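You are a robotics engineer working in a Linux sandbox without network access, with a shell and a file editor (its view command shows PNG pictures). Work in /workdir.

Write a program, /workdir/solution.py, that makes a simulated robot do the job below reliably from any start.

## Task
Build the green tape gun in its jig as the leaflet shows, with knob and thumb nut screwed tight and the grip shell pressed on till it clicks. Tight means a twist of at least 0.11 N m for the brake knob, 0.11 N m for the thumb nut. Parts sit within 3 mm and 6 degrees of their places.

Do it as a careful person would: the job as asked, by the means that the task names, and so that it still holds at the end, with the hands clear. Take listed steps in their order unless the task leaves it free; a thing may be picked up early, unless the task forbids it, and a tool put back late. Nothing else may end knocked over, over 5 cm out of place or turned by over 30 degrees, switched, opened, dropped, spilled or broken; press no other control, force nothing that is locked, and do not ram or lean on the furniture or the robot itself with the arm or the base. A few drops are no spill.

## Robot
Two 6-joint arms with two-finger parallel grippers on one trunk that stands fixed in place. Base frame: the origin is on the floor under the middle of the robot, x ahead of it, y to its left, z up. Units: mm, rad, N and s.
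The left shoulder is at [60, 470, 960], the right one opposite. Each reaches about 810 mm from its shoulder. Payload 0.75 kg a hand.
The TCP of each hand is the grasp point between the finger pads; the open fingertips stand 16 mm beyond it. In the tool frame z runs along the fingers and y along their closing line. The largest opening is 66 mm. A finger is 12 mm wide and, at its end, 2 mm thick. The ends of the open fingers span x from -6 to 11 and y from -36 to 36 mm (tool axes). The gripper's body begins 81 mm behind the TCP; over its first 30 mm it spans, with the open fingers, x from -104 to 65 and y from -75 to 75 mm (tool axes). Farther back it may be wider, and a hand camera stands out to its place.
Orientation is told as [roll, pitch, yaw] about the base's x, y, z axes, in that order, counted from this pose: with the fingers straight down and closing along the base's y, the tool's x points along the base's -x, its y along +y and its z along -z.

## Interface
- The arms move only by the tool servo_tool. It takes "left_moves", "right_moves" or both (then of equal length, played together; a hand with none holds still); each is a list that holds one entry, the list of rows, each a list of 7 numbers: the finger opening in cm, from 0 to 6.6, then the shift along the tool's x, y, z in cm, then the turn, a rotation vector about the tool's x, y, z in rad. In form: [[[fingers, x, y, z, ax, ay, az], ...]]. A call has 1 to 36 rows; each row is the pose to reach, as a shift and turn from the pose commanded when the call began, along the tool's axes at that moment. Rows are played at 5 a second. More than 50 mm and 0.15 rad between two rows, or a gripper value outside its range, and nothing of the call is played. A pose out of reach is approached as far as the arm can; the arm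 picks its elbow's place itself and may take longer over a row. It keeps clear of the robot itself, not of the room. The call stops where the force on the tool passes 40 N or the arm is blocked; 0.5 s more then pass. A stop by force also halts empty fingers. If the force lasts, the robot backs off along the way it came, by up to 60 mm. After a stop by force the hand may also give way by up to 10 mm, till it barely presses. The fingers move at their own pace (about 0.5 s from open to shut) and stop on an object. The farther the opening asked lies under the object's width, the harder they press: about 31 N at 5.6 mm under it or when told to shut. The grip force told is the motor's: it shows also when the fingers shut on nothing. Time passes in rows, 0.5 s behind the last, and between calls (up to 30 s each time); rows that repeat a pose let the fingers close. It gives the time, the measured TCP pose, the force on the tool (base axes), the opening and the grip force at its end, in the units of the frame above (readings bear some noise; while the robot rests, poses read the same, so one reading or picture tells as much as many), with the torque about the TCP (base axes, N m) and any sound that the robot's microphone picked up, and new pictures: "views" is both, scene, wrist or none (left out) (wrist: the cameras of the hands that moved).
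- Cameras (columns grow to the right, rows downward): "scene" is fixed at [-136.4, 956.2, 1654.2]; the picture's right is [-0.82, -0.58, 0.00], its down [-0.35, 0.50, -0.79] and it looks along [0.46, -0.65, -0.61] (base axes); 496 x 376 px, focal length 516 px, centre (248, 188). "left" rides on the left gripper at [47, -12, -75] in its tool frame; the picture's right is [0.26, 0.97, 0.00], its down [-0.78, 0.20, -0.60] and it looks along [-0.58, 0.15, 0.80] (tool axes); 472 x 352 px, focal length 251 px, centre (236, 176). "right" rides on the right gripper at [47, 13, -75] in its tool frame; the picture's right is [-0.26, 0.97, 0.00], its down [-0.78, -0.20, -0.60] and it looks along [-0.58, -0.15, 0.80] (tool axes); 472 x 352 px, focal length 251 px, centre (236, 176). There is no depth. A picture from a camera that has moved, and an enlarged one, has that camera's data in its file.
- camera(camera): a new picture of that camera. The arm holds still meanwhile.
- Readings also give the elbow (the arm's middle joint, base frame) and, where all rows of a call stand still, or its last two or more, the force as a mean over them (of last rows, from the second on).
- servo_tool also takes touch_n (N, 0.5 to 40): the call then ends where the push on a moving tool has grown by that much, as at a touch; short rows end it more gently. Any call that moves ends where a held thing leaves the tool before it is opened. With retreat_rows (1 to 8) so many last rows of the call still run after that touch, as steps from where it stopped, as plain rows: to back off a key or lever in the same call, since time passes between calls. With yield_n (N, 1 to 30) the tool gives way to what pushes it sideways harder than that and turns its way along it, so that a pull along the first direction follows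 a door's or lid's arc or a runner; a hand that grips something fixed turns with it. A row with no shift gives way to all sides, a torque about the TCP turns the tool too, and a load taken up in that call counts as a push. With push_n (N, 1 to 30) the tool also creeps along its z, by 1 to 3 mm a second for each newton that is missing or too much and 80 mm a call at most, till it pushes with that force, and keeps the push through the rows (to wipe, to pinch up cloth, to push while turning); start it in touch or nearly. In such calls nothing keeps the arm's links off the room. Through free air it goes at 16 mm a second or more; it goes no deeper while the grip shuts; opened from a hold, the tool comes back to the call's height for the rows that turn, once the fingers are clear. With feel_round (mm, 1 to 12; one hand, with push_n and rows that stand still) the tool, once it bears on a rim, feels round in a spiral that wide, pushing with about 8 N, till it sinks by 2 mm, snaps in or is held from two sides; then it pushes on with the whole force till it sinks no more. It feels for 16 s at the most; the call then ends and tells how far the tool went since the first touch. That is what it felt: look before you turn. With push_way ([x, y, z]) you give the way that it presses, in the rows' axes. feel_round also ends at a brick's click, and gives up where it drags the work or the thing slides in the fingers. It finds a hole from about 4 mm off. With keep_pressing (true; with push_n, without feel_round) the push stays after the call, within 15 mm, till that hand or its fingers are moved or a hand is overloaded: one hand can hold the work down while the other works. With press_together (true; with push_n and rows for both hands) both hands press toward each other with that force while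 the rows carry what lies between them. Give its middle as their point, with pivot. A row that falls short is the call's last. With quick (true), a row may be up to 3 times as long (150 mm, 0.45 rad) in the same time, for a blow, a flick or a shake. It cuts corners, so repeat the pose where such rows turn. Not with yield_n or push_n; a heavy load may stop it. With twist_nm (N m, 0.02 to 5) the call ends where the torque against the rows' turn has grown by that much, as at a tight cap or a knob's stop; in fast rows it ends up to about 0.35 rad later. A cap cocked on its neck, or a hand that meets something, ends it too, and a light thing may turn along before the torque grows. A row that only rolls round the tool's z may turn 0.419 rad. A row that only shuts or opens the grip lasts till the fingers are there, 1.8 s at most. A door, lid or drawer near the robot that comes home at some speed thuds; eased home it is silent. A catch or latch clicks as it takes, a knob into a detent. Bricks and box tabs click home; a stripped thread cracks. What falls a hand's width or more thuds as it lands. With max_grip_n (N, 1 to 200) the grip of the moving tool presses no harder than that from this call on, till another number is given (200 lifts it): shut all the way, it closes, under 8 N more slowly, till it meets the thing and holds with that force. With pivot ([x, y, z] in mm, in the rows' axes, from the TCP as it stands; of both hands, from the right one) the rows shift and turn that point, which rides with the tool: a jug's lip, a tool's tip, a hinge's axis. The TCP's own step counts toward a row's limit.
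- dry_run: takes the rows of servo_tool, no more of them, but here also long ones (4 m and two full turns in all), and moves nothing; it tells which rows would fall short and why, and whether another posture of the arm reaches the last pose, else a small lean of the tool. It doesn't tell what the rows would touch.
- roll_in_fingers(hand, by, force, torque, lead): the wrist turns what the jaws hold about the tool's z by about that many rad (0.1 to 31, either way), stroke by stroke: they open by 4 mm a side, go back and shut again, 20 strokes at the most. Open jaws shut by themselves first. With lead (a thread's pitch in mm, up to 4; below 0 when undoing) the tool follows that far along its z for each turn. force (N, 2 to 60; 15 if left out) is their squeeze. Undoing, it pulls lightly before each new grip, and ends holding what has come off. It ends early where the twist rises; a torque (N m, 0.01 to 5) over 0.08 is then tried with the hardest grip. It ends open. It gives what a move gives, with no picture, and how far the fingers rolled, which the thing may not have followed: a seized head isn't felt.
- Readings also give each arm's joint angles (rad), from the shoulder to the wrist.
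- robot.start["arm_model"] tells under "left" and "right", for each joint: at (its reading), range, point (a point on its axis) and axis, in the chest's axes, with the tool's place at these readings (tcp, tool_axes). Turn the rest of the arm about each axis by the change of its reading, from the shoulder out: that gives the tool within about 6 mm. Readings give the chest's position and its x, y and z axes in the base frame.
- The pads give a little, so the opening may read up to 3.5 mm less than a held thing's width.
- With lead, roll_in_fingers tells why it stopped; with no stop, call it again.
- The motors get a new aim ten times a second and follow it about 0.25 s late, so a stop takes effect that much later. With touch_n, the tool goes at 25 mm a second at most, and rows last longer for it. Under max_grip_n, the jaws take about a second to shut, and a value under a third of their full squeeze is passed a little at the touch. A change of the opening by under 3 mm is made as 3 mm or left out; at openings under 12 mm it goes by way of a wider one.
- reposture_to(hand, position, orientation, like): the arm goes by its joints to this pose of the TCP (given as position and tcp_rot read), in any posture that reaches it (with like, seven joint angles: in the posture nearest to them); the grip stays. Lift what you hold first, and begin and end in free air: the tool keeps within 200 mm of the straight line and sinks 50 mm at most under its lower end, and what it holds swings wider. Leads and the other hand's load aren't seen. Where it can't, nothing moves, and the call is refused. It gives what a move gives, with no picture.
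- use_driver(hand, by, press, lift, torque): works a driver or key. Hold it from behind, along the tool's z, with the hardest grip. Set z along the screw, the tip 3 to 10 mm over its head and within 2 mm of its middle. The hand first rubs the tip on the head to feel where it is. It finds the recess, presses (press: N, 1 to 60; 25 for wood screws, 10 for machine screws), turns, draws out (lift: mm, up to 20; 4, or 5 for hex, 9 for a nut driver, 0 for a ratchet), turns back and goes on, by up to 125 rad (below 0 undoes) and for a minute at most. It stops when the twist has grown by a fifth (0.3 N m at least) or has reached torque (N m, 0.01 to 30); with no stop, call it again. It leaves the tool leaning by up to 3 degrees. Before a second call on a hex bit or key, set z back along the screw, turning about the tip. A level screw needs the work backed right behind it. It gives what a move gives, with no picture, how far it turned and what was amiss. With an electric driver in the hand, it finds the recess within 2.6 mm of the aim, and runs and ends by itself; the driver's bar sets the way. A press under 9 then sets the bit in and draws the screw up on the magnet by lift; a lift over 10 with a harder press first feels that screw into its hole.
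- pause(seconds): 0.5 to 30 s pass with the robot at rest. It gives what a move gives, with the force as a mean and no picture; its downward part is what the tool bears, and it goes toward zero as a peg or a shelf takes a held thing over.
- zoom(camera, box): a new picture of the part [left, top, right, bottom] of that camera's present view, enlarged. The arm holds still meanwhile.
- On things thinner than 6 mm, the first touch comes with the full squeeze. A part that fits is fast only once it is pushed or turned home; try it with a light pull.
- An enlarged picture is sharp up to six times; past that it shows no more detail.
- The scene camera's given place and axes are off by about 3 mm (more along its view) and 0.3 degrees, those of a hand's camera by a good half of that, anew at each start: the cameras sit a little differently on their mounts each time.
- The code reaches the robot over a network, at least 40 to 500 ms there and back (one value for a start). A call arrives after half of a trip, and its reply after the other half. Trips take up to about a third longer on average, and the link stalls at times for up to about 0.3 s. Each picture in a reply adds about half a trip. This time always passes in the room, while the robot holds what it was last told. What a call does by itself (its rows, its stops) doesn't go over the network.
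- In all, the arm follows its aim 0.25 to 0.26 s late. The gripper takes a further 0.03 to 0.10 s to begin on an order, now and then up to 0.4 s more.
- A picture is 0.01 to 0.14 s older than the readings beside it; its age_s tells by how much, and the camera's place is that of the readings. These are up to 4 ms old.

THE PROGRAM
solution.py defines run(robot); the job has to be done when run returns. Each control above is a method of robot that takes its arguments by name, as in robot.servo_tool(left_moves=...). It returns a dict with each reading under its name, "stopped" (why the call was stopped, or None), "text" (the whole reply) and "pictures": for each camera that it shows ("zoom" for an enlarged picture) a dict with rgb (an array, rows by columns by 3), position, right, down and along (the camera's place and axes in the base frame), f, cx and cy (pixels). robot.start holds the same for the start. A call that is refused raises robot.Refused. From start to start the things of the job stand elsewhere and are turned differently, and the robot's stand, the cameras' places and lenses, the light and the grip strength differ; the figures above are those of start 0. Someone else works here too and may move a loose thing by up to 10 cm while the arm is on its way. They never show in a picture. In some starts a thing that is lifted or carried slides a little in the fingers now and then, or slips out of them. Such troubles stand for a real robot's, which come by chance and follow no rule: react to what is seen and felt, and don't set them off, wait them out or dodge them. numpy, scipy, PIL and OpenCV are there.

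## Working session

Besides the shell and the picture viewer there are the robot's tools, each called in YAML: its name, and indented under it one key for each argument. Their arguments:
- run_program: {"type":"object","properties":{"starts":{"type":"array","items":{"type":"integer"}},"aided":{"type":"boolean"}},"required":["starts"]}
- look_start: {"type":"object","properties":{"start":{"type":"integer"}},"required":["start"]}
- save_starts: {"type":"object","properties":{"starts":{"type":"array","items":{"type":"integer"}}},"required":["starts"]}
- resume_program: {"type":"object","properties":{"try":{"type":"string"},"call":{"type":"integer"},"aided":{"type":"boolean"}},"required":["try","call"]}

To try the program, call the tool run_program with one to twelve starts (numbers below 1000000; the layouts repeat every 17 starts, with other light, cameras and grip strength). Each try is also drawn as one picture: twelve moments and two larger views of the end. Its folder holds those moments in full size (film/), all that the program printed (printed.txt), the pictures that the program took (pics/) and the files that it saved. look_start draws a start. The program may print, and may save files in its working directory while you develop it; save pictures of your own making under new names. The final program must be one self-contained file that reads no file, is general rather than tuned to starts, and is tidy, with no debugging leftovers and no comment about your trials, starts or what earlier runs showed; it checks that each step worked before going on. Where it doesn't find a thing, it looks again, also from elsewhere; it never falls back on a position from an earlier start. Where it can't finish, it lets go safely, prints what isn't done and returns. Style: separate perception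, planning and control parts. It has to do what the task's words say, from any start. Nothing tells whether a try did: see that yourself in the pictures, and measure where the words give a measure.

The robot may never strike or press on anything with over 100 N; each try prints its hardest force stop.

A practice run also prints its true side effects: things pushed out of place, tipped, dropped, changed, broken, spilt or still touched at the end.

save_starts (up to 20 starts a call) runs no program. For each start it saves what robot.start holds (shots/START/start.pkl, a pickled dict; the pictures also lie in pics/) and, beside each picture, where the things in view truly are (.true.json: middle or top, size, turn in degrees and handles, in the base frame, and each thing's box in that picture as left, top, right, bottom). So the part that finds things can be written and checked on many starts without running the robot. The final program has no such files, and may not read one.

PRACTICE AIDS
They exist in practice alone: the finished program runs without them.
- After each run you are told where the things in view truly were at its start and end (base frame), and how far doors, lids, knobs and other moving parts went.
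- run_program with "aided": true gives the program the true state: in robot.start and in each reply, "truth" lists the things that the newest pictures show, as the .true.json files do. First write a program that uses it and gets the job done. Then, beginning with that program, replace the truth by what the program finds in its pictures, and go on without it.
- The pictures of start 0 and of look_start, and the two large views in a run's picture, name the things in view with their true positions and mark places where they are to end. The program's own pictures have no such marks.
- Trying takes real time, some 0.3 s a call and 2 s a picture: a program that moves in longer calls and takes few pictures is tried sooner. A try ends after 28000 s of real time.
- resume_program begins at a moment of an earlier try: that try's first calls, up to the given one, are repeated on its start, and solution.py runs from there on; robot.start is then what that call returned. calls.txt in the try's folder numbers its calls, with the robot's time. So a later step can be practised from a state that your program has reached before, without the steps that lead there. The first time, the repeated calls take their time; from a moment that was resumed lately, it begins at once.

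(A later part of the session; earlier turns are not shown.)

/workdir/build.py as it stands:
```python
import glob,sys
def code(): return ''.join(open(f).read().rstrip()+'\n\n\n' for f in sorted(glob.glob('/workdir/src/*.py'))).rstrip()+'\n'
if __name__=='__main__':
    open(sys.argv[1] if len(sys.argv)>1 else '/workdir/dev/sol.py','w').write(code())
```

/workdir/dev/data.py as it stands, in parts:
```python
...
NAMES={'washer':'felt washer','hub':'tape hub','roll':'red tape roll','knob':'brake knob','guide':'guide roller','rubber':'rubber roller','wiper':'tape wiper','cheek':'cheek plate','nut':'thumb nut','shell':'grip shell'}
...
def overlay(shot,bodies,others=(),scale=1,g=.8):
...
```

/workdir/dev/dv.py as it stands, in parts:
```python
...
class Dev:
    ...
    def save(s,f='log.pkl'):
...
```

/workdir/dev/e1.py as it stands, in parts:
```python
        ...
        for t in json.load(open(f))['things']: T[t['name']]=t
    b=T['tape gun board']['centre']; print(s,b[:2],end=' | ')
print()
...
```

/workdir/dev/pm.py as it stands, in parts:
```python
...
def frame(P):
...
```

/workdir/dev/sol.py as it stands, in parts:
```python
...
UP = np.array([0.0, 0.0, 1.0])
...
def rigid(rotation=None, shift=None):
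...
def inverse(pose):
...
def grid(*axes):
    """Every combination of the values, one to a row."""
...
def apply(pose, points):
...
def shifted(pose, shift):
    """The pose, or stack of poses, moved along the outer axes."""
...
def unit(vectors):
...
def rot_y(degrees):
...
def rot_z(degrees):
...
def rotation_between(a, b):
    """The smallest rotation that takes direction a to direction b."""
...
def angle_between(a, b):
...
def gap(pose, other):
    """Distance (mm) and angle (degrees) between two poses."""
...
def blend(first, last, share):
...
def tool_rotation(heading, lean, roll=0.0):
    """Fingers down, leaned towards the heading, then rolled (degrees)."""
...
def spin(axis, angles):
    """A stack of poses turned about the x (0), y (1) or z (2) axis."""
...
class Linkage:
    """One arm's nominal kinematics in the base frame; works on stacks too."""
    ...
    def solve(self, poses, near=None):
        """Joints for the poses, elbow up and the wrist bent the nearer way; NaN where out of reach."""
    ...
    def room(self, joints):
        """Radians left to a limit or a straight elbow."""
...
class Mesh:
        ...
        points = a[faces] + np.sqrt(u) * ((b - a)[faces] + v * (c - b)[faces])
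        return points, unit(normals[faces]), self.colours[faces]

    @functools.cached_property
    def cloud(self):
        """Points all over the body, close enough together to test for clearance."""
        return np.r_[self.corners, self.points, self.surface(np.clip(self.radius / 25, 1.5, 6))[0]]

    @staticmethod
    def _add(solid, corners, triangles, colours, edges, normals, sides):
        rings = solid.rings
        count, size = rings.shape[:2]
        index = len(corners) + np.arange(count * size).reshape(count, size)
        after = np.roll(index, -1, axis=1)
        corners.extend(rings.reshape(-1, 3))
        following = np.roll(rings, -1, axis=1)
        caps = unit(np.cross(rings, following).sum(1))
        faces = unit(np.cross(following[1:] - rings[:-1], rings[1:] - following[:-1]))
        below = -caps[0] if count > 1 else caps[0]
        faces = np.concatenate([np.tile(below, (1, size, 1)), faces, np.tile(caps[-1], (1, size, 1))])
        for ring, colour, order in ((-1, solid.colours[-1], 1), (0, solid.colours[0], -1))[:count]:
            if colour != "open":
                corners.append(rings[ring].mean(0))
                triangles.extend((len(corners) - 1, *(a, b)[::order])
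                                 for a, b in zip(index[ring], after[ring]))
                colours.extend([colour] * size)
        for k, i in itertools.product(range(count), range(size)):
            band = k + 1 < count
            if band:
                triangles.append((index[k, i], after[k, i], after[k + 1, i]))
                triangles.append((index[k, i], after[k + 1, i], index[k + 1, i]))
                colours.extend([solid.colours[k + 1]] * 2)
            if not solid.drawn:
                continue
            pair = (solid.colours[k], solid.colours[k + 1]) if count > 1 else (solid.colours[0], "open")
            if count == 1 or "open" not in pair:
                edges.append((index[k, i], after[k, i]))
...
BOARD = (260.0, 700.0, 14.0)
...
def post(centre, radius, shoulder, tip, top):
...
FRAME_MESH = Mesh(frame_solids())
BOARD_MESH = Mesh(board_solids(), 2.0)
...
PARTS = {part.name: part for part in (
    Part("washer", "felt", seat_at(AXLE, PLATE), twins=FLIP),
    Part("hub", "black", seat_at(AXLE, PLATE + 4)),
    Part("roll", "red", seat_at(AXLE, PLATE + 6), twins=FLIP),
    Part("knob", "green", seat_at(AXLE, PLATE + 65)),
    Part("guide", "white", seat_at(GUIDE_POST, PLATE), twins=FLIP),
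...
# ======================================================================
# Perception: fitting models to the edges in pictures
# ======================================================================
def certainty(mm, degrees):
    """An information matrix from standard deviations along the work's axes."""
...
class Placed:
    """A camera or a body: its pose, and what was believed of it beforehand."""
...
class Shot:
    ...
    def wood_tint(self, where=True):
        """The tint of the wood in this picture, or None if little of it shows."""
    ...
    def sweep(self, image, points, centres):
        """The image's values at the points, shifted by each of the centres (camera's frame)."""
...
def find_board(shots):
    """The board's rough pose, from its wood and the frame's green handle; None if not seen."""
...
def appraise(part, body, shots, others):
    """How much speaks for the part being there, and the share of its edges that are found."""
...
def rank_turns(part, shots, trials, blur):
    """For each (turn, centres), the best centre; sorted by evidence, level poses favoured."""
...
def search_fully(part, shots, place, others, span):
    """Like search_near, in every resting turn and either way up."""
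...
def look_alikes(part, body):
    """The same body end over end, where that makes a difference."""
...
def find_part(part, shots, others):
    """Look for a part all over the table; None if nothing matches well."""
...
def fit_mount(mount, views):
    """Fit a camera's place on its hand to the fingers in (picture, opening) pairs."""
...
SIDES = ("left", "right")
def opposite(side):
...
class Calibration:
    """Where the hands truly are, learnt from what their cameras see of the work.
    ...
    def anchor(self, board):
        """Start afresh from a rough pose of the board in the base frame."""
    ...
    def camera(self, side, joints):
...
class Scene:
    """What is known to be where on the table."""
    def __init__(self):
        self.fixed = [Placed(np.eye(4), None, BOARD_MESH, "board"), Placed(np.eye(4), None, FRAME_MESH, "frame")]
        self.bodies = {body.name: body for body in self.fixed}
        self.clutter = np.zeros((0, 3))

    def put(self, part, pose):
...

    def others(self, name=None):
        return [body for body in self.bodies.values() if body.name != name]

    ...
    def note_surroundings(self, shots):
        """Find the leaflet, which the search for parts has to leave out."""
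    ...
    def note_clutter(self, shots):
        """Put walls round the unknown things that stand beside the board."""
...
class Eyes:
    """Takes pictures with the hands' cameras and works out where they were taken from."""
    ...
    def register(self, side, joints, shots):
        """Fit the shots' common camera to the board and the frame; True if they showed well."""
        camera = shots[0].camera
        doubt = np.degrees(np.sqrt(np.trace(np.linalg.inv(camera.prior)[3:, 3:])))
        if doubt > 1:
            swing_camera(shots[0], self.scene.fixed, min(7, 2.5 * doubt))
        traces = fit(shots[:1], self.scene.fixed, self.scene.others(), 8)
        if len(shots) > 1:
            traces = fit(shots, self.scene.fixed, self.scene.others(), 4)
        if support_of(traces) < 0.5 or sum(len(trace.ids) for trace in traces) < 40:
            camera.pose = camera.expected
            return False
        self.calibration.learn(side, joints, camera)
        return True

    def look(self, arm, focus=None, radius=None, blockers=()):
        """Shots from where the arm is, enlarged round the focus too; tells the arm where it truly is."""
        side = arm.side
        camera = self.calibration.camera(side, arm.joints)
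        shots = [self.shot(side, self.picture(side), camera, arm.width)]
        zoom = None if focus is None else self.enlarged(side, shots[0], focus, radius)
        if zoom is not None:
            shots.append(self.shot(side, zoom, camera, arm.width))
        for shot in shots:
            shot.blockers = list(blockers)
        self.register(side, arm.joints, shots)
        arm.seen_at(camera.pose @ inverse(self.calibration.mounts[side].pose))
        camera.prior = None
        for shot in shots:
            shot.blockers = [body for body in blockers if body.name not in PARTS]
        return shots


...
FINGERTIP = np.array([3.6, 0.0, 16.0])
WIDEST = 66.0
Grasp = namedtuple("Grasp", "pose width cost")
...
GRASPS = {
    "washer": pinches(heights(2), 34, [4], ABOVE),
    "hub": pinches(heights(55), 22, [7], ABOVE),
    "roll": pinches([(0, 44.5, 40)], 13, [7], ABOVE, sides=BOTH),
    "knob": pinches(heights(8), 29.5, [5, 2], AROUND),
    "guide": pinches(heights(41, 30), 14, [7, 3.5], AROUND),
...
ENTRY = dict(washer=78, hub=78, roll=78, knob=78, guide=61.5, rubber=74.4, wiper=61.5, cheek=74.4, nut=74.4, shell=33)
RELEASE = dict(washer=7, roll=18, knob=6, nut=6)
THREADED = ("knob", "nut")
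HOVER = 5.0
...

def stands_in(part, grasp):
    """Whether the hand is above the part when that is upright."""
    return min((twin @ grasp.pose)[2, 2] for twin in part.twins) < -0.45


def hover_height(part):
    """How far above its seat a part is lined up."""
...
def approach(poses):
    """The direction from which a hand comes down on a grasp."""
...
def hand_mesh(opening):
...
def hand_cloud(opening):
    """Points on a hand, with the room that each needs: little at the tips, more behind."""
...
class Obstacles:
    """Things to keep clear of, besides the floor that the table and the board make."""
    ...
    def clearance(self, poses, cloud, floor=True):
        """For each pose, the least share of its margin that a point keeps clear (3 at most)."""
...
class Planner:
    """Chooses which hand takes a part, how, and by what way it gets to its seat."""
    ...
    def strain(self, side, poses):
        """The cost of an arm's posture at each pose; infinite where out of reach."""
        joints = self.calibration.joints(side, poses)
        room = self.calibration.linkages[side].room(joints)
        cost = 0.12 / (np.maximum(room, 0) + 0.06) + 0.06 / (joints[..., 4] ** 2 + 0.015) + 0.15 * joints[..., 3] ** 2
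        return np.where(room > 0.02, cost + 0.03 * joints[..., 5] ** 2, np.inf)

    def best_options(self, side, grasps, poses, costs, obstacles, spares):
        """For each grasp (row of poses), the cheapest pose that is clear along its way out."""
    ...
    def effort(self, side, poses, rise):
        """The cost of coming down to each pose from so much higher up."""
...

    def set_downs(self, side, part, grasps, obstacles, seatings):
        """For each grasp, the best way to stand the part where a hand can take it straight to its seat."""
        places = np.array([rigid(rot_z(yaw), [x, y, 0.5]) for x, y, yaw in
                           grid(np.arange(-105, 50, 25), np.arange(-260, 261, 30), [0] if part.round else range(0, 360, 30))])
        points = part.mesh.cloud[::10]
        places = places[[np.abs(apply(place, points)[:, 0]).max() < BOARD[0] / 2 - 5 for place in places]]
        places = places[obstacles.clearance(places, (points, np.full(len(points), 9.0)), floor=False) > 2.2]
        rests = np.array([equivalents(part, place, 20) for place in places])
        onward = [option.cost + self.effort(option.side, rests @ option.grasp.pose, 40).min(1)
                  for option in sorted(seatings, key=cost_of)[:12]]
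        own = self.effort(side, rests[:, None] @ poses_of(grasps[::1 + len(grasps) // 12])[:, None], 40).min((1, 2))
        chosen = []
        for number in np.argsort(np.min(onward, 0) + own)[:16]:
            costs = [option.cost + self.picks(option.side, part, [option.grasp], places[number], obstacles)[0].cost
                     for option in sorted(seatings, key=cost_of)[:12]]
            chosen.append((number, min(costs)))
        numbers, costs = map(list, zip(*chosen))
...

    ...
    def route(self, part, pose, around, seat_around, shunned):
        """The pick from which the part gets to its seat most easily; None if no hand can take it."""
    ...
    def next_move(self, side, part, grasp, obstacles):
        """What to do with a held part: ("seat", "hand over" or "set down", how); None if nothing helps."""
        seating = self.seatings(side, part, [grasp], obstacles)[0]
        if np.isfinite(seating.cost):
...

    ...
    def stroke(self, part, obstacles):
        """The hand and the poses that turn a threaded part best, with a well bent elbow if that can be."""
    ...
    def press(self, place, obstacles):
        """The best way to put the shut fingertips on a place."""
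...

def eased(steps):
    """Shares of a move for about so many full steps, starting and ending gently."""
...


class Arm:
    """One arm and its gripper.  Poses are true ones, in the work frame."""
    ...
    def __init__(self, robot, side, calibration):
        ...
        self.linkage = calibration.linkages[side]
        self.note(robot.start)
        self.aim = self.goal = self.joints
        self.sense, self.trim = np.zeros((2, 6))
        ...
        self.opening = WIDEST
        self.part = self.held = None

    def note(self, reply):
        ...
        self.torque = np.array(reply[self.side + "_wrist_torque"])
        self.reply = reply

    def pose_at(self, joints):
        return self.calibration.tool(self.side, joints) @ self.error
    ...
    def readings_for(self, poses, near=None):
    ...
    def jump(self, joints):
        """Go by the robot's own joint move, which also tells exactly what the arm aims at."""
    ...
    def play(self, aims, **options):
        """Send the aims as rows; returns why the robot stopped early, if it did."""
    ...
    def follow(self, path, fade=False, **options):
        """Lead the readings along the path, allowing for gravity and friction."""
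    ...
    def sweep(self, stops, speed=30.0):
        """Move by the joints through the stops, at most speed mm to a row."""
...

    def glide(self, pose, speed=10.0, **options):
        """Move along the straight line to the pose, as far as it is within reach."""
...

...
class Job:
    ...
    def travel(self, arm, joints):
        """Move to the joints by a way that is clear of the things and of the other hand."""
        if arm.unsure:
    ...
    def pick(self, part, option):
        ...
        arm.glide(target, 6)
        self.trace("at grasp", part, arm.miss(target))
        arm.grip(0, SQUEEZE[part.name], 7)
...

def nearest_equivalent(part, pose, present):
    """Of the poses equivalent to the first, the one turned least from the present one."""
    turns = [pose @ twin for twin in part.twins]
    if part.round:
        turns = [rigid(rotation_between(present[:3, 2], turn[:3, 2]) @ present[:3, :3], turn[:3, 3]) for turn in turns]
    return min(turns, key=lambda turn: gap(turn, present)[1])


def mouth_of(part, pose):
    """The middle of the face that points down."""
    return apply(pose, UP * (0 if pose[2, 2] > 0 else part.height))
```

```bash
cd /workdir && python3 - <<'EOF'
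p='src/50_planning.py'; s=open(p).read()
s=s.replace('''        cost = 0.12 / (np.maximum(room, 0) + 0.06) + 0.06 / (joints[..., 4] ** 2 + 0.015) + 0.15 * joints[..., 3] ** 2
        return np.where(room > 0.02, cost + 0.03 * joints[..., 5] ** 2, np.inf)''','''        cost = 0.1 / (np.maximum(room, 0) + 0.06) + 0.15 * joints[..., 3] ** 2 + 0.03 * joints[..., 5] ** 2
        cost += 0.06 / (joints[..., 4] ** 2 + 0.015) + 0.2 / ((joints[..., 2] - Linkage.CRANK) ** 2 + 0.03)
        return np.where(room > 0.02, cost, np.inf)''')
open(p,'w').write(s)

p='src/60_control.py'; s=open(p).read()
a=s.index('    def glide(self')
s=s[:a]+'''    def pass_through(self, poses, **options):
        """Move through the poses, as far as they are within reach."""
        path = [self.goal]
        for pose in poses:
            joints = self.readings_for(pose, path[-1])
            if self.linkage.room(joints) < -0.05:
                break
            path.append(joints)
        return self.follow(path[1:], **options) if len(path) > 1 else "out of reach"

    def glide(self, pose, speed=10.0, **options):
        """Move along the straight line to the pose."""
        first = self.pose_at(self.goal)
        mm, degrees = gap(first, pose)
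        return self.pass_through([blend(first, pose, share) for share in eased(max(mm, 4 * degrees) / speed)], **options)

    def shift(self, offset, speed=8.0):
        return self.glide(shifted(self.pose_at(self.goal), offset), speed)

    def miss(self, pose):
        return pose[:3, 3] - self.pose[:3, 3]

    def settle(self, pose, way, tolerance):
        """Come to the pose from the given way, and again with a corrected aim until it is met."""
        stopped = self.glide(pose)
        for _ in range(3):
            miss = self.miss(pose)
            if stopped or np.linalg.norm(miss - 0.7 * (miss @ way) * way) < tolerance:
                break
            joints = self.goal
            self.trim = self.trim + np.clip(0.5 * (joints - self.joints), -0.01, 0.01)
            out = np.nan_to_num(self.readings_for(shifted(pose, 14 * way), joints) - joints)
            back = np.where(out < 0, -1, 1) * np.clip(np.abs(out), [0.007, 0.016, 0.016, 0.014, 0.014, 0.014], 0.05)
            stopped = self.follow([joints + back * share for share in (0.6, 1, 1, 0.65, 0.3, 0.08, 0)])
        return stopped

    def relax(self):
        """Aim at where the arm is, so that it neither presses nor creeps."""
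        self.goal, self.sense = self.joints, np.zeros(6)
        self.follow([self.goal])

    def open_to(self, opening):
        self.opening = float(np.clip(opening, 0, WIDEST))
        for _ in range(3):
            self.play([self.aim], max_grip_n=FULL_GRIP)
            if self.width > self.opening - 4:
                break

    def squeeze(self, force):
        """Shut the fingers until they press with the force."""
        self.opening = 0.0
        for _ in range(4):
            self.play([self.aim], max_grip_n=force)
            if self.reply[self.side + "_finger_force"] > 0.7 * min(force, 22):
                break
'''
s=s.replace('''def eased(steps):''','''FULL_GRIP = 200


def eased(steps):''')
s=s.replace('''        self.reply = reply
''','''        self.reply = reply
        self.clicks += "click" in reply.get("text", "")
''').replace('''        self.note(robot.start)
''','''        self.clicks = 0
        self.note(robot.start)
''')
open(p,'w').write(s)

p='src/45_scene.py'; s=open(p).read()
s=s.replace('''        self.fixed = [Placed(np.eye(4), None, BOARD_MESH, "board"), Placed(np.eye(4), None, FRAME_MESH, "frame")]
''','''        self.frame = Placed(np.eye(4), certainty([0.6, 0.6, 0.05], [0.03, 0.03, 0.5]), FRAME_MESH, "frame")
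        self.fixed = [Placed(np.eye(4), None, BOARD_MESH, "board"), self.frame]
''').replace('''    def others(self, name=None):''','''    def seat(self, part):
        """The part's place on the frame, which has a little play in its jig."""
        return self.frame.pose @ part.seat

    def others(self, name=None):''')
s=s.replace('''        doubt = np.degrees(''','''        frame = self.scene.frame.pose
        doubt = np.degrees(''').replace('''            camera.pose = camera.expected
''','''            camera.pose, self.scene.frame.pose = camera.expected, frame
''')
open(p,'w').write(s)
EOF
cat > src/80_job.py <<'EOF'
# ======================================================================
# The job: every step is checked, and a failed one is taken up afresh
# ======================================================================

# Base-frame views for the left arm (x, y, z, heading, lean); the right arm mirrors them.
PARK = (330, 430, 1020, 0, 0)
SURVEY = np.array([(330, 430, 990, -70, 5), (500, 430, 1010, -70, 5), (410, 320, 1050, -10, -20),
                   (480, 220, 980, 50, 0), (340, 130, 1000, -30, -10), (440, 170, 1010, -55, 0)])
SURVEY_SHIFTS = [(0, 0, 0, 0, 0), (-45, -35, -20, 25, 0), (20, 50, -15, -20, 12)]
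SEARCH_ORDER = ("roll", "hub", "shell", "cheek", "wiper", "rubber", "knob", "washer", "nut", "guide")
SQUEEZE = dict(washer=8, hub=25, roll=30, knob=20, guide=20, rubber=20, wiper=22, cheek=28, nut=20, shell=28)
STEPS_PER_PART = 30
TIGHT = 0.3


class Setback(Exception):
    """A step did not work out."""


def expect(condition, complaint):
    if not condition:
        raise Setback(complaint)


def expect_done(stopped):
    expect(not stopped, f"the arm was stopped ({stopped})")


class Job:
    def __init__(self, robot):
        self.robot = robot
        self.calibration = Calibration(robot.start)
        self.scene = Scene()
        self.eyes = Eyes(robot, self.calibration, self.scene)
        self.planner = Planner(self.calibration)
        self.arms = {side: Arm(robot, side, self.calibration) for side in SIDES}
        self.searches = 0
        self.failed_picks = []

    def trace(self, *what):
        pass

    # ---- getting about

    def other(self, arm):
        return self.arms[opposite(arm.side)]

    @staticmethod
    def posture(arm, view):
        x, y, z, heading, lean = view
        sign = 1 if arm.side == "left" else -1
        return arm.linkage.solve(rigid(tool_rotation(sign * heading, lean), [x, sign * y, z]))

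    def obstacles(self, without=None):
        return Obstacles(self.scene.clouds(without))

    @staticmethod
    def hand_body(arm):
        return Placed(arm.pose, None, hand_mesh(int(round(arm.width))), "hand")

    def travel(self, arm, joints):
        """Move to the joints by a way that is clear of the things and of the other hand."""
        expect(arm.linkage.room(joints) > -0.05, "the place is out of reach")
        if arm.unsure:
            arm.jump(arm.aim)
        points, margins = hand_cloud(int(max(arm.width, arm.opening)))
        if arm.part:
            load = apply(arm.held, arm.part.mesh.cloud[::12])
            points, margins = np.r_[points, load], np.r_[margins, np.full(len(load), 6.0)]
        other = self.other(arm)
        clouds = self.scene.clouds() + [apply(other.pose, self.hand_body(other).mesh.cloud)]
        if other.part:
            clouds.append(apply(other.pose @ other.held, other.part.mesh.cloud))
        way = self.planner.way(arm.side, arm.goal, joints, (points, margins), Obstacles(clouds))
        expect_done(arm.sweep(way, 22 if arm.part else 32))

    def come_over(self, arm, pose, offset):
        """Travel to the offset from the pose, or to as much of it as is within reach."""
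        self.park(self.other(arm))
        choices = arm.readings_for(np.array([shifted(pose, share * offset) for share in (1, 0.8, 0.6, 0.4)]))
        self.travel(arm, choices[np.argmax(arm.linkage.room(choices) > 0)])

    def park(self, arm):
        joints = self.posture(arm, PARK)
        if np.abs(joints - arm.goal).max() > 0.1:
            self.travel(arm, joints)

    # ---- finding things

    def tour(self, shift, move):
        """Pictures of the table from both hands: (side, picture, joints, opening)."""
        views = []
        for arm in self.arms.values():
            for view in SURVEY + shift:
                move(arm, self.posture(arm, view))
                views.append((arm.side, self.eyes.picture(arm.side), arm.joints, arm.width))
            move(arm, self.posture(arm, PARK))
        return views

    def get_bearings(self):
        """Look the table over: where the board, the cameras, the hands and the parts truly are."""
        for arm in self.arms.values():
            arm.jump(self.posture(arm, PARK))
        for shift in SURVEY_SHIFTS:
            views = self.tour(shift, lambda arm, joints: arm.sweep([arm.goal, joints], 36))
            shots = self.eyes.orient(views)
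            if shots:
                self.scene.note_surroundings(shots)
                for name in SEARCH_ORDER:
                    self.note_part(PARTS[name], shots)
                self.scene.note_clutter(shots)
                return
        raise Setback("the board with the jig was not found")

    def note_part(self, part, shots):
        body = find_part(part, shots, self.scene.others(part.name))
        if body is not None:
            self.scene.put(part, body.pose)
            self.trace("found", part, apply(body.pose, part.mesh.centre))

    def search(self, part):
        """Look for a lost part, from other places each time."""
        for arm in self.arms.values():
            arm.opening = WIDEST
            self.park(arm)
        shift = SURVEY_SHIFTS[self.searches % len(SURVEY_SHIFTS)]
        self.searches += 1
        self.note_part(part, self.eyes.placed_shots(self.tour(shift, self.travel)))
        expect(part.name in self.scene.bodies, "not found")

    def see_lying(self, arm, part):
        """Measure a loose part from close by; it counts as lost if it is not there."""
        pose = self.scene.bodies.pop(part.name).pose
        shots = self.eyes.look(arm, apply(pose, part.mesh.centre), part.mesh.radius + 10,
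                               [Placed(pose, None, part.mesh, part.name)])
        match = measure_lying(part, pose, shots, self.scene.others())
        self.trace("lying", part, shots, *match)
        expect(is_sure(match), "not where it was")
        self.scene.put(part, match.pose)
        return match.pose

    def see_held(self, arm, focus=None):
        """Measure how the part lies in the hand; returns its pose."""
        part = arm.part
        self.check_hold(arm)
        body = Placed(arm.pose @ arm.held, None, part.mesh, part.name)
        centre = apply(body.pose, part.mesh.centre)
        focus = centre if focus is None else (centre + focus) / 2
        shots = self.eyes.look(arm, focus, part.mesh.radius + np.linalg.norm(focus - centre) + 6, [body])
        match = measure_held(part, arm.pose, arm.held, shots, self.scene.others())
        arm.held = inverse(arm.pose) @ match.pose
        self.trace("held", part, shots, *match)
        return match.pose

    # ---- taking and passing on

    def check_hold(self, arm):
        if arm.width < 0.5 * arm.span:
            arm.part = None
            raise Setback("slipped out of the fingers")

    def shut_on(self, arm, part, pose, grasp):
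        """Grip the part; the fingers open again unless they find it as wide as it should be."""
        opening = arm.opening
        arm.relax()
        arm.squeeze(SQUEEZE[part.name])
        self.trace("shut", part, arm.width, grasp.width)
        if not 0.7 * grasp.width - 1 < arm.width < grasp.width + 7:
            arm.open_to(opening)
            return False
        arm.part, arm.held, arm.span = part, inverse(arm.pose) @ pose, grasp.width
        return True

    def shunned(self, pick):
        """The extra cost of a pick that is like one that has failed."""
        return sum(6.0 for pose in self.failed_picks if np.less(gap(pose, pick.pose), (12, 20)).all())

    def pick(self, part):
        planned = self.scene.bodies[part.name].pose
        pick = self.planner.route(part, planned, self.obstacles(), self.obstacles(part.name), self.shunned)
        if pick is None:
            del self.scene.bodies[part.name]
            raise Setback("no hand can take it as it seems to lie")
        arm, way = self.arms[pick.side], approach(pick.pose)
        arm.opening = pick.opening
        self.come_over(arm, pick.pose, 40 * way)
        pose = self.see_lying(arm, part)
        pose = nearest_equivalent(part, pose, planned)
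        if np.greater(gap(centred(part, pose), centred(part, planned)), (6, 9)).any():
            return
        target = pose @ inverse(planned) @ pick.pose
        self.failed_picks.append(target)
        stopped = arm.settle(shifted(target, 14 * way), way, 1.6) or arm.glide(target, 6)
        self.trace("at grasp", part, arm.side, arm.miss(target))
        if stopped or not self.shut_on(arm, part, pose, pick.grasp):
            arm.shift(40 * way)
            raise Setback("the fingers missed it")
        self.failed_picks.pop()
        del self.scene.bodies[part.name]
        arm.shift(UP * (max(40, ENTRY[part.name] + 12 - pose[2, 3]) if is_on_post(part, self.scene.seat(part), pose) else 40))
        self.see_held(arm)

    def pass_on(self, arm):
        """Bring the held part one step nearer to its seat."""
        self.check_hold(arm)
        move = self.planner.next_move(arm.side, arm.part, Grasp(inverse(arm.held), arm.width, 0), self.obstacles())
        self.trace("move", arm.part, arm.side, move and move[0])
        if move is None:
            return self.lay_aside(arm)
        {"seat": self.seat, "hand over": self.hand_over, "set down": self.set_down}[move[0]](arm, move[1])

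    def hand_over(self, giver, meeting):
        part, taker, taking = giver.part, self.other(giver), meeting.taking
        self.park(taker)
        self.travel(giver, giver.readings_for(meeting.place))
        giver.relax()
        self.check_hold(giver)
        expected = giver.pose @ giver.held
        taker.opening = taking.opening
        self.travel(taker, taker.readings_for(expected @ taking.pose @ rigid(None, -UP * 45)))
        blockers = [self.hand_body(giver), Placed(expected, None, part.mesh, part.name)]
        shots = self.eyes.look(taker, apply(expected, part.mesh.centre), part.mesh.radius + 12, blockers)
        match = measure_offered(part, expected, blockers[0], shots, self.scene.others())
        self.trace("offered", part, shots, *match)
        pose = nearest_equivalent(part, match.pose, expected)
        target, back = pose @ taking.pose, -(pose @ taking.pose)[:3, 2]
        taken = is_sure(match) and not taker.settle(shifted(target, 22 * back), back, 1.6) and not taker.glide(target, 6)
        self.trace("at grasp", part, taker.side, taker.miss(target))
        if not (taken and self.shut_on(taker, part, pose, taking.grasp)):
            taker.glide(shifted(target, 50 * back))
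            self.park(taker)
            giver.open_to(0)
            self.see_held(giver)
            raise Setback("the other hand could not take it over")
        giver.part = None
        giver.open_to(giver.width + 14)
        giver.shift(-50 * giver.pose[:3, 2])
        self.park(giver)
        self.see_held(taker)

    def let_go(self, arm, spare=10):
        """Open the fingers and draw them back."""
        part, pose = arm.part, arm.pose @ arm.held
        arm.relax()
        arm.open_to(arm.width + spare)
        arm.part = None
        self.scene.put(part, pose)
        arm.shift(42 * approach(arm.pose))

    def set_down(self, arm, option):
        place = option.pose @ arm.held
        self.come_over(arm, option.pose, UP * 30)
        self.see_held(arm)
        arm.glide(nearest_equivalent(arm.part, place, arm.pose @ arm.held) @ inverse(arm.held), 5)
        self.let_go(arm)

    def lay_aside(self, arm):
        """Lay the part on a free spot of the board, in whatever way the hand can."""
        part = arm.part
        option = self.planner.lay_down(arm.side, part, Grasp(inverse(arm.held), arm.width, 0), self.obstacles())
        expect(np.isfinite(option.cost), "no place to lay it down")
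        self.come_over(arm, option.pose, UP * 30)
        arm.glide(option.pose, 5)
        self.let_go(arm)

    # ---- seating

    def line_up(self, arm):
        """Hold the part exactly over its post; returns the seat, turned as the part is."""
        part = arm.part
        for _ in range(3):
            pose = self.see_held(arm, part.seat[:3, 3] * [1, 1, 0] + UP * ENTRY[part.name])
            seat = nearest_equivalent(part, self.scene.seat(part), pose)
            above = shifted(seat, UP * hover_height(part))
            miss, tilt = np.linalg.norm((mouth_of(part, above) - mouth_of(part, pose))[:2]), gap(seat, pose)[1]
            self.trace("line up", part, mouth_of(part, above) - mouth_of(part, pose), tilt)
            expect(miss < 25 and tilt < 25, "it has shifted in the fingers")
            expect_done(arm.settle(above @ inverse(arm.held), UP, 0.9))
            if miss < 2.5 and tilt < 2:
                break
        return seat

    def seat(self, arm, option):
        """Slip the part over its post, see that it went on, lower it and let go."""
        part = arm.part
        release, hover = RELEASE.get(part.name, 0), hover_height(part)
        self.come_over(arm, shifted(option.pose, UP * (hover - release)), UP * 18)
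        expect_done(arm.glide(shifted(option.pose, UP * (hover - release)), 6))
        seat = self.line_up(arm)
        height = max(hover - HOVER - 9, release - 2)
        stopped = arm.glide(shifted(seat, UP * height) @ inverse(arm.held), 3.5)
        self.trace("entered", part, arm.miss(shifted(seat, UP * height) @ inverse(arm.held)), arm.force, stopped)
        arm.relax()
        pose = self.see_held(arm, part.seat[:3, 3] * [1, 1, 0] + UP * ENTRY[part.name])
        if stopped or not is_on_post(part, seat, pose):
            arm.shift(UP * 22)
            raise Setback("it did not go onto its post")
        while height > release:
            height = max(height - 14, release)
            target = shifted(seat, UP * height) @ inverse(arm.held)
            stopped = arm.glide(target, 5)
            self.trace("down", part, height, arm.miss(target), arm.force, stopped)
            if stopped or arm.miss(target)[2] < -6:
                break
        self.let_go(arm)
        self.scene.put(part, shifted(seat, UP * (release if part.name in THREADED else 0)))

    def see_seated(self, part):
        """Look at the part on its post; returns how high above its seat it is."""
        arm = min(self.arms.values(), key=lambda arm: gap(arm.pose, part.seat)[0])
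        if gap(arm.pose, part.seat)[0] > 160:
            option = self.planner.press(top_of(part), self.obstacles(part.name))
            arm = self.arms[option.side]
            self.come_over(arm, option.pose, 45 * approach(option.pose))
        arm.open_to(WIDEST)
        pose = self.scene.bodies.pop(part.name).pose
        shots = self.eyes.look(arm, apply(pose, part.mesh.centre), part.mesh.radius + 12, [Placed(pose, None, part.mesh, part.name)])
        seat = nearest_equivalent(part, self.scene.seat(part), pose)
        match = measure_seated(part, seat, shots, self.scene.others())
        self.trace("seated", part, shots, *match)
        expect(is_sure(match), "not seen on its post")
        self.scene.put(part, match.pose)
        expect(is_on_post(part, seat, match.pose), "it is not on its post")
        return (centred(part, match.pose) - centred(part, seat))[2, 3]

    # ---- making fast

    def screw(self, part):
        """Turn the part down its thread stroke by stroke, until it twice withstands the full twist."""
        side, poses = self.planner.stroke(part, self.obstacles(part.name))
        expect(side, "no hand can turn it")
        arm, opening = self.arms[side], GRASPS[part.name][0].width + 12
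        height = (centred(part, self.scene.bodies[part.name].pose) - centred(part, part.seat))[2, 3]
        arm.opening = opening
        self.come_over(arm, shifted(poses[len(poses) // 2], UP * height), UP * 30)
        self.eyes.look(arm, top_of(part), 40)
        poses = self.scene.frame.pose @ poses
        arm.glide(shifted(poses[len(poses) // 2], UP * height))
        arm.pass_through(shifted(poses[len(poses) // 2::-2], UP * height))
        turned, stops, firm = 0.0, 0, False
        while stops < 2:
            expect(turned < 10 * 360, "it does not come tight")
            start = shifted(poses[0], UP * max(height - turned / 360, 0))
            expect_done(arm.settle(start, UP, 2.0))
            arm.relax()
            arm.squeeze(FULL_GRIP if firm else 10)
            if abs(arm.width - GRASPS[part.name][0].width) > 4:
                arm.open_to(opening)
                arm.shift(UP * 30)
                raise Setback("the fingers missed it")
            first = arm.pose
            self.trace("stroke", part, arm.miss(start), firm, turned)
            stopped = arm.pass_through(screwed(first, self.scene.seat(part), 5 * (len(poses) - 1), 3 if firm else 6),
                                       twist_nm=TIGHT if firm else 0.09)
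            angle = gap(first, arm.pose)[1]
            self.trace("turned", part, angle, arm.force, stopped)
            turned += angle
            stops = stops + 1 if stopped and firm and "torque" in stopped and (angle < 12 or not stops) else 0
            firm = bool(stopped) or turned > 360 * (height - 1)
            arm.open_to(opening)
            if arm.unsure:
                arm.jump(arm.aim)
            if stops < 2:
                arm.pass_through(shifted(poses[int(angle / 5)::-2], UP * max(height - turned / 360, 0)))
        self.scene.put(part, self.scene.seat(part))
        arm.glide(shifted(poses[len(poses) // 2], UP * 10))
        arm.shift(35 * approach(arm.pose))

    def push_down(self, part, place, force):
        """Press on a place of the part with the shut fingertips."""
        option = self.planner.press(place, self.obstacles(part.name))
        expect(np.isfinite(option.cost), "no hand can press on it")
        arm = self.arms[option.side]
        arm.opening = 0
        self.come_over(arm, option.pose, UP * 20)
        expect_done(arm.settle(option.pose, UP, 1.5))
        arm.shift(-UP * 8, 4)
        self.trace("touch", part, arm.pose[:3, 3], arm.force)
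        arm.play([arm.aim] * 20, push_n=force, push_way=(-arm.pose[2, :3]).tolist())
        self.trace("pushed", part, arm.pose[:3, 3], arm.force, arm.reply["text"].split("\n")[:2])
        arm.jump(arm.readings_for(shifted(option.pose, 30 * approach(option.pose))))

    def finish(self, part):
        """Bring a part that is on its post all the way home; True once it is seen there."""
        height = self.see_seated(part)
        if part.name in THREADED:
            self.screw(part)
            height = self.see_seated(part)
        elif part.name == "shell":
            for x in (0, 34, -34):
                self.push_down(part, apply(self.scene.seat(part), [x, 0, part.height + max(height, 0)]), 25)
            height = self.see_seated(part)
        elif height > 2.5:
            self.push_down(part, top_of(part) + UP * height, 6)
            height = self.see_seated(part)
        return height < 2.5

    # ---- the whole

    def step(self, part):
        """Do what comes next for the part; True when it is fitted."""
        holders = [arm for arm in self.arms.values() if arm.part]
        if holders:
            self.pass_on(holders[0])
        elif part.name not in self.scene.bodies:
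            self.search(part)
        elif is_on_post(part, self.scene.seat(part), self.scene.bodies[part.name].pose):
            return self.finish(part)
        else:
            self.pick(part)
        return False

    def fit(self, part):
        for _ in range(STEPS_PER_PART):
            try:
                if self.step(part):
                    return True
            except (Setback, self.robot.Refused) as trouble:
                print(f"{part.name}: {trouble}")
        return False

    def stand_back(self):
        """Lay down whatever is held and take both hands clear."""
        for arm in self.arms.values():
            for action in (self.lay_aside, self.park) if arm.part else (self.park,):
                try:
                    action(arm)
                except (Setback, self.robot.Refused) as trouble:
                    print(f"{arm.side} hand: {trouble}")


def run(robot):
    job, left = Job(robot), list(PARTS)
    try:
        job.get_bearings()
        while left and job.fit(PARTS[left[0]]):
            left.pop(0)
    except (Setback, robot.Refused) as trouble:
        print(trouble)
    job.stand_back()
    print("Not done: " + ", ".join(left) if left else "The tape gun is built.")
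EOF
cat > src/37_measure.py <<'EOF'
# ======================================================================
# Perception: measuring a part from close by
# ======================================================================

Match = namedtuple("Match", "pose support score")


def is_sure(match):
    return match.support > 0.5 and match.score > 0


def refit(part, pose, shots, others, spread, reach=14):
    """The part's pose near the given one, fitted in the wide shot and then in all."""
    body = Placed(pose, spread, part.mesh, part.name)
    fit(shots[:1], [body], others, reach)
    fit(shots, [body], others, 5)
    score, support = appraise(part, body, shots, others)
    return Match(body.pose, support, score / part.mesh.radius / len(shots))


def best_match(matches):
    return max(matches, key=lambda match: match.score)


def measure_lying(part, pose, shots, others):
    """A part that should lie at the pose, though it may be the other way up or a little off."""
    matches = [refit(part, pose, shots, others, certainty(2.5, 3))]
    matches += [refit(part, body.pose, shots, others, certainty(2.5, 3))
                for body in look_alikes(part, Placed(matches[0].pose))]
    if best_match(matches).support < 0.72:
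        body = search_fully(part, shots, apply(pose, part.mesh.centre), others, 18)[2]
        matches.append(refit(part, body.pose, shots, others, certainty(2.5, 3), 6))
    return best_match(matches)


def measure_held(part, hand, held, shots, others):
    """A held part, which may have slid along the fingers or swung between them."""
    matches = [refit(part, hand @ held, shots, others, certainty(2.5, 6))]
    if matches[0].support < 0.72:
        pinch = rigid(None, FINGERTIP - 5 * UP)
        slides = grid(np.arange(-16, 17, 2), [0], np.arange(-12, 21, 2)) @ hand[:3, :3].T
        poses = [hand @ pinch @ rigid(rot_y(swing)) @ inverse(pinch) @ start
                 for start in (held, squared(part, held)) for swing in range(-90, 91, 6)]
        ranked = rank_turns(part, shots, [(pose[:3, :3], apply(pose, part.mesh.centre) + slides) for pose in poses], 2.0)
        matches += [refit(part, rigid(turn, centre - turn @ part.mesh.centre), shots, others, certainty(2.5, 6), 8)
                    for _, turn, centre in ranked[:3]]
    return best_match(matches)


def squared(part, held):
    """The held part turned about the pinch until its nearest faces lie flat on the pads."""
    closing = held[1, :3]
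    faces = [UP, unit(closing * [1, 1, 0])] if part.round else np.eye(3)
    face = max(faces, key=lambda face: abs(face @ closing))
    pinch = rigid(None, FINGERTIP - 5 * UP)
    turn = rotation_between(held[:3, :3] @ face * np.sign(face @ closing), [0, 1, 0])
    return pinch @ rigid(turn) @ inverse(pinch) @ held


def measure_offered(part, pose, hand, shots, others):
    """A part in the other hand, whose place is known to some millimetres only."""
    shifts = grid(*[np.arange(-9, 9.1, 1.5)] * 3)
    centre = apply(pose, part.mesh.centre)
    shift = rank_turns(part, shots, [(pose[:3, :3], centre + shifts)], 2.0)[0][2] - centre
    matches = []
    for offset in (np.zeros(3), shift):
        matches.append(refit(part, shifted(pose, offset), shots, others, certainty(3, 3), 10))
    return best_match(matches)


def measure_seated(part, seat, shots, others):
    """A part that should be on its post, at whatever height."""
    heights = np.outer(np.arange(-2, ENTRY[part.name] - part.seat[2, 3] + 2), UP)
    centre = apply(seat, part.mesh.centre)
    rise = rank_turns(part, shots, [(seat[:3, :3], centre + heights)], 1.6)[0][2] - centre
    return best_match(refit(part, shifted(seat, offset), shots, others, certainty([0.7, 0.7, 3], 2), 6)
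                      for offset in (np.zeros(3), rise))
EOF
python3 - <<'EOF'
p='/workdir/src/50_planning.py'; s=open(p).read()
s=s.replace('''def stands_in(''','''def nearest_equivalent(part, pose, present):
    """Of the poses equivalent to the first, the one turned least from the present one."""
    turns = [pose @ twin for twin in part.twins]
    if part.round:
        turns = [rigid(rotation_between(present[:3, 2], turn[:3, 2]) @ present[:3, :3], turn[:3, 3]) for turn in turns]
    return min(turns, key=lambda turn: gap(turn, present)[1])


def centred(part, pose):
    return pose @ rigid(None, part.mesh.centre)


def mouth_of(part, pose):
    """The middle of the face that points down."""
    return apply(pose, UP * (0 if pose[2, 2] > 0 else part.height))


def top_of(part):
    """A place on the seated part's top that is clear of its post."""
    return apply(part.seat, [0, 44.5 if part.name == "roll" else 0, part.height])


def is_on_post(part, seat, pose):
    seat = nearest_equivalent(part, seat, pose)
    mouth = mouth_of(part, pose)
    offset = mouth - mouth_of(part, seat)
    return np.linalg.norm(offset[:2]) < 3.5 and offset[2] > -4 and mouth[2] < ENTRY[part.name] - 0.8 and gap(seat, pose)[1] < 10


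def screwed(pose, axis, degrees, step):
    """The hand's poses as it turns clockwise about the axis, bearing down a little and following the thread."""
    angles = eased(degrees / step) * degrees
    poses = axis @ spin(2, -np.radians(angles)) @ inverse(axis) @ pose
    return shifted(poses, -np.outer(angles / 360 + np.minimum(angles / 20, 1.0), UP))


def stands_in(''')
s=s.replace('''    def set_downs(self, side, part, grasps, obstacles, seatings):
        """For each grasp, the best way to stand the part where a hand can take it straight to its seat."""
        places = np.array([rigid(rot_z(yaw), [x, y, 0.5]) for x, y, yaw in
                           grid(np.arange(-105, 50, 25), np.arange(-260, 261, 30), [0] if part.round else range(0, 360, 30))])
        points = part.mesh.cloud[::10]
        places = places[[np.abs(apply(place, points)[:, 0]).max() < BOARD[0] / 2 - 5 for place in places]]
        places = places[obstacles.clearance(places, (points, np.full(len(points), 9.0)), floor=False) > 2.2]
''','''    @staticmethod
    def free_places(part, turns, obstacles):
        """Poses in which the part, turned in one of these ways, rests on the board with room around it."""
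        points = part.mesh.cloud[::10]
        spots = grid(np.arange(-105, 50, 25), np.arange(-260, 261, 30), [0.5])
        places = np.array([rigid(turn, spot - UP * (part.mesh.corners @ turn[2]).min()) for turn in turns for spot in spots])
        places = places[[np.abs(apply(place, points)[:, 0]).max() < BOARD[0] / 2 - 5 for place in places]]
        return places[obstacles.clearance(places, (points, np.full(len(points), 9.0)), False) > 2.2]

    def lay_down(self, side, part, grasp, obstacles):
        """The easiest way to get a held part onto the board, whichever way up."""
        turns = [rot_z(heading) @ tool_rotation(0, lean) @ grasp.pose[:3, :3].T
                 for heading in range(0, 360, 45) for lean in (-30, 0, 30)]
        poses = self.free_places(part, turns, obstacles) @ grasp.pose
        poses = shifted(poses, np.outer(np.maximum(3 - (poses @ np.r_[FINGERTIP, 1])[:, 2], 0), UP))[None]
        return self.best_options(side, [grasp], poses, self.effort(side, poses, 40), obstacles, (12,))[0]

    def set_downs(self, side, part, grasps, obstacles, seatings):
        """For each grasp, the best way to stand the part where a hand can take it straight to its seat."""
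        places = self.free_places(part, [rot_z(yaw) for yaw in range(0, 360, 360 if part.round else 30)], obstacles)
''')
open(p,'w').write(s)
p='/workdir/src/45_scene.py'; s=open(p).read()
s=s.replace('''    def look(self, arm''','''    def orient(self, views):
        """Learn the cameras' mounts and the board's place from a first tour; no shots if it was not found."""
        for side in SIDES:
            own = [(picture, width) for hand, picture, _, width in views if hand == side]
            fit_mount(self.calibration.mounts[side], own)
            tints = [self.shot(side, picture, None, width).wood_tint() for picture, width in own]
            tints = [tint for tint in tints if tint is not None]
            if tints:
                self.woods[side] = np.median(tints, axis=0)
        board = find_board([self.shot(side, picture, self.calibration.camera(side, joints), width)
                            for side, picture, joints, width in views])
        if board is None:
            return []
        self.calibration.anchor(self.calibration.board @ board)
        shots = self.placed_shots(views)
        return shots if len(self.calibration.sightings) >= len(views) / 2 else []

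    def placed_shots(self, views):
        """Shots of a tour's views, each fitted to the work where that shows in it."""
        shots = [self.shot(side, picture, None, width) for side, picture, _, width in views]
        unplaced = list(zip(shots, views))[::-1]
        for _ in range(2):
            for entry in list(unplaced):
                shot, (side, _, joints, _) = entry
                shot.camera = self.calibration.camera(side, joints)
                if self.register(side, joints, [shot]):
                    unplaced.remove(entry)
        for shot in shots:
            shot.camera.prior = None
        return shots

    def look(self, arm''')
open(p,'w').write(s)
p='/workdir/src/60_control.py'; s=open(p).read()
s=s.replace("self.part = self.held = None","self.part = self.held = self.span = None")
open(p,'w').write(s)
EOF
cat > dev/drive.py <<'EOF'
import sys,os,time,pickle,builtins
sys.path.insert(0,'/workdir/dev')
from data import *
from harness import Logged
import sol
np.set_printoptions(precision=1,suppress=True,linewidth=220)
OUT=open('trace.txt','a')
def log(*a): print(*a,file=OUT,flush=True)
def both(*a): print(*a,flush=True); log('!!',*a)
sol.print=both
class Dev(Job):
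    count=0
    def truth(s,part):
        t=s.robot.truth.get(NAMES[part.name]); b=s.robot.truth.get('tape gun board')
        return None if t is None or b is None else ((np.array(t['centre'])-[*b['centre'][:2],754]).astype(int).tolist(),t['tilt'],int(t['yaw']))
    def trace(s,what,part,*a):
        head=f"[{len(s.robot.log)} {s.robot.last['clock']:.0f}s] {what} {part.name if part else ''}"
        if a and isinstance(a[0],list) and isinstance(a[0][0],Shot):
            shots,pose,support=a[:3]; Dev.count+=1; b=Placed(pose,None,part.mesh,part.name)
            for i,sh in enumerate(shots): overlay(sh,[b]+s.scene.fixed,s.scene.others(part.name)+sh.blockers,g=.7).save(f'v{Dev.count:03d}{"ab"[i%2]}_{what}_{part.name}.jpg',quality=88)
            arm=[x for x in s.arms.values() if x.part is part]
            pickle.dump(dict(name=part.name,what=what,pose=pose,truth=s.truth(part),hand=arm[0].pose if arm else None,shots=[dict(rgb=np.round(np.exp(sh.log)-18).astype('uint8'),f=sh.f,cx=sh.middle[0]+.5,cy=sh.middle[1]+.5,free=np.packbits(sh.free),wood=sh.wood) for sh in shots],camera=shots[0].camera.pose,expected=shots[0].camera.expected,others={b.name:b.pose for b in s.scene.others(part.name)}),open(f'v{Dev.count:03d}.pkl','wb'))
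            log(head,f'v{Dev.count} sup {support:.2f} sc {a[3]:.1f}',apply(pose,part.mesh.centre),f'tilt {angle_between(pose[:3,2],UP):.0f}',s.truth(part) or '','cam',np.round(gap(shots[0].camera.pose,shots[0].camera.expected),1),
                  *( ['in',apply(arm[0].held,part.mesh.centre),'w',arm[0].width] if arm else []),*a[4:])
        else:
            log(head,*[(x*[1,1,1,57.3,57.3,57.3] if isinstance(x,np.ndarray) and x.shape==(6,) else round(float(x),1) if isinstance(x,float) else x[:70] if isinstance(x,str) else x) for x in a if x is not None])
    def checkpoint(s,name):
        r=s.robot; objs=[s,s.eyes,*s.arms.values()]
        for o in objs: o.robot=None
        for a in s.arms.values(): a.reply={k:v for k,v in a.reply.items() if k!='pictures'}
        pickle.dump((s,r.truth,len(r.log),Dev.count),open(f'cp_{name}.pkl','wb'))
        for o in objs: o.robot=r
        log('== checkpoint',name,'call',len(r.log),f'cpu {time.process_time():.0f}')
    def fit(s,part):
        s.checkpoint(part.name)
        if s.only and part.name not in s.only: return False
        return super().fit(part)
    def step(s,part):
        s.steps=getattr(s,'steps',0)+1
        if s.steps>s.limit: raise KeyboardInterrupt
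        return super().step(part)
def resume(robot,path):
    s,truth,n,Dev.count=pickle.load(open(path,'rb')); r=Logged(robot); r.truth={**truth,**r.truth}; r.log=[None]*n
    if 'clock' not in r.last: r.last=s.arms['left'].reply
    for o in [s,s.eyes,*s.arms.values()]: o.robot=r
    for a in s.arms.values():
        a.clicks=0
        if a.part: a.part=PARTS[a.part.name]
    return s
def go(robot,run=None,first='washer',only=None,limit=12):
    """the job, from a checkpoint if given"""
    job=resume(robot,f'/workdir/runs/{run}/cp_{first}.pkl') if run else Dev(Logged(robot))
    job.only,job.limit=only,limit; left=list(PARTS)[list(PARTS).index(first):]
    try:
        if not run: job.get_bearings()
        while left:
            job.steps=0
            if not job.fit(PARTS[left[0]]): break
            left.pop(0)
        job.stand_back()
    except KeyboardInterrupt: pass
    both('LEFT',left,f'calls {len(job.robot.log)} cpu {time.process_time():.0f}')
    return job
EOF
cat > dev/harness.py <<'EOF'
"""development wrapper: counts calls, keeps the truth, logs sounds and stops"""
class Logged:
    def __init__(s,robot):
        s._r=robot; s.start=robot.start; s.Refused=robot.Refused; s.log=[]; s.truth={}; s.last=robot.start; s._note(robot.start)
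    def _note(s,r):
        for t in r.get('truth',[]) or []: s.truth[t['name']]=t
    def __getattr__(s,name):
        f=getattr(s._r,name)
        def g(**k):
            s.log.append(None); r=f(**k); s._note(r)
            if 'left_position' in r:
                s.last=r; odd=[l[:160] for l in r['text'].split('\n') if not l.startswith(('left_','right_','chest','clock')) and 'torque grew' not in l and l.strip()]
                if odd: print(f'   <{len(s.log)} {name}>',*odd,file=open('trace.txt','a'),flush=True)
            return r
        return g
EOF
cat > solution.py <<'EOF'
import sys; sys.path.insert(0,'/workdir/dev')
from drive import *
def run(robot): go(robot,limit=7)
EOF
python3 build.py; python3 -m pyflakes dev/sol.py 2>&1 | head
```

```text
python3.13: No module named pyflakes
```

run_program:
  starts: [2]
  aided: true

```text
start 2: the program ran to its end; ended at 344 s after 184 calls; force stops 0; side effects: gun knob is still touched; picture: runs/017_start2/film.png
truly, at the start (base frame, mm): felt washer middle [430.0, 175.0, 765.0], turned -90.0 degrees; tape hub middle [337.0, 214.0, 778.0], turned 95.0 degrees; red tape roll middle [587.0, 321.0, 778.0], turned 81.0 degrees; rubber roller middle [487.0, -164.0, 780.0], turned -117.0 degrees; guide roller middle [442.0, -192.0, 780.0], turned -17.0 degrees; tape wiper middle [533.0, -386.0, 745.0], turned -5.0 degrees; cheek plate middle [530.0, -255.0, 765.0], turned -90.0 degrees; brake knob middle [590.0, 225.0, 762.0], turned -121.0 degrees; thumb nut middle [399.0, 14.0, 760.0], turned 11.0 degrees; grip shell middle [600.0, -255.0, 761.0], turned -90.0 degrees; tape gun board middle [505.0, 0.0, 757.0], turned -90.0 degrees; tape gun frame middle [514.0, -11.0, 793.0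], turned -90.0 degrees
truly, at the end (base frame, mm): tape hub middle [551.0, 75.0, 791.0], turned -155.0 degrees; red tape roll middle [551.0, 75.0, 788.0], turned 57.0 degrees; rubber roller middle [487.0, -164.0, 780.0], turned -117.0 degrees; guide roller middle [442.0, -192.0, 780.0], turned -17.0 degrees; tape wiper middle [533.0, -386.0, 745.0], turned -5.0 degrees; cheek plate middle [530.0, -255.0, 765.0], turned -90.0 degrees; brake knob middle [553.0, 73.0, 860.0], turned -162.0 degrees; thumb nut middle [399.0, 14.0, 760.0], turned 11.0 degrees; grip shell middle [600.0, -255.0, 761.0], turned -90.0 degrees; tape gun frame middle [514.0, -11.0, 793.0], turned -91.0 degrees; tape gun board middle [505.0, 0.0, 757.0], turned -90.0 degrees; tape gun leaflet middle [768.0, -9.0, 873.0], turned -87.0 degrees; orange gun brake knob middle [721.0, -464.0, 823.0], turned to 0.0 degrees (shut 0.0, open 180.0)
truly, parts that move: orange gun brake knob turns from 0 (shut) to 180 (open) degrees: 0 at the start, 0 to 0 on the way, 0 at the end; orange gun hub turns from 0 (shut) to 360 (open) degrees: -0 at the start, -0 to -0 on the way, -0 at the end; orange gun tape guide turns from 0 (shut) to 38 (open) degrees: -0.2 at the start, -0.2 to -0.2 on the way, -0.2 at the end; orange gun roller turns from 0 (shut) to 360 (open) degrees: -0 at the start, -0 to -0 on the way, -0 at the end
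knob: it did not go onto its post
knob: it did not go onto its post
knob: it did not go onto its post
knob: it did not go onto its post
knob: it did not go onto its post
LEFT ['knob', 'guide', 'rubber', 'wiper', 'cheek', 'nut', 'shell'] calls 184 cpu 52
```

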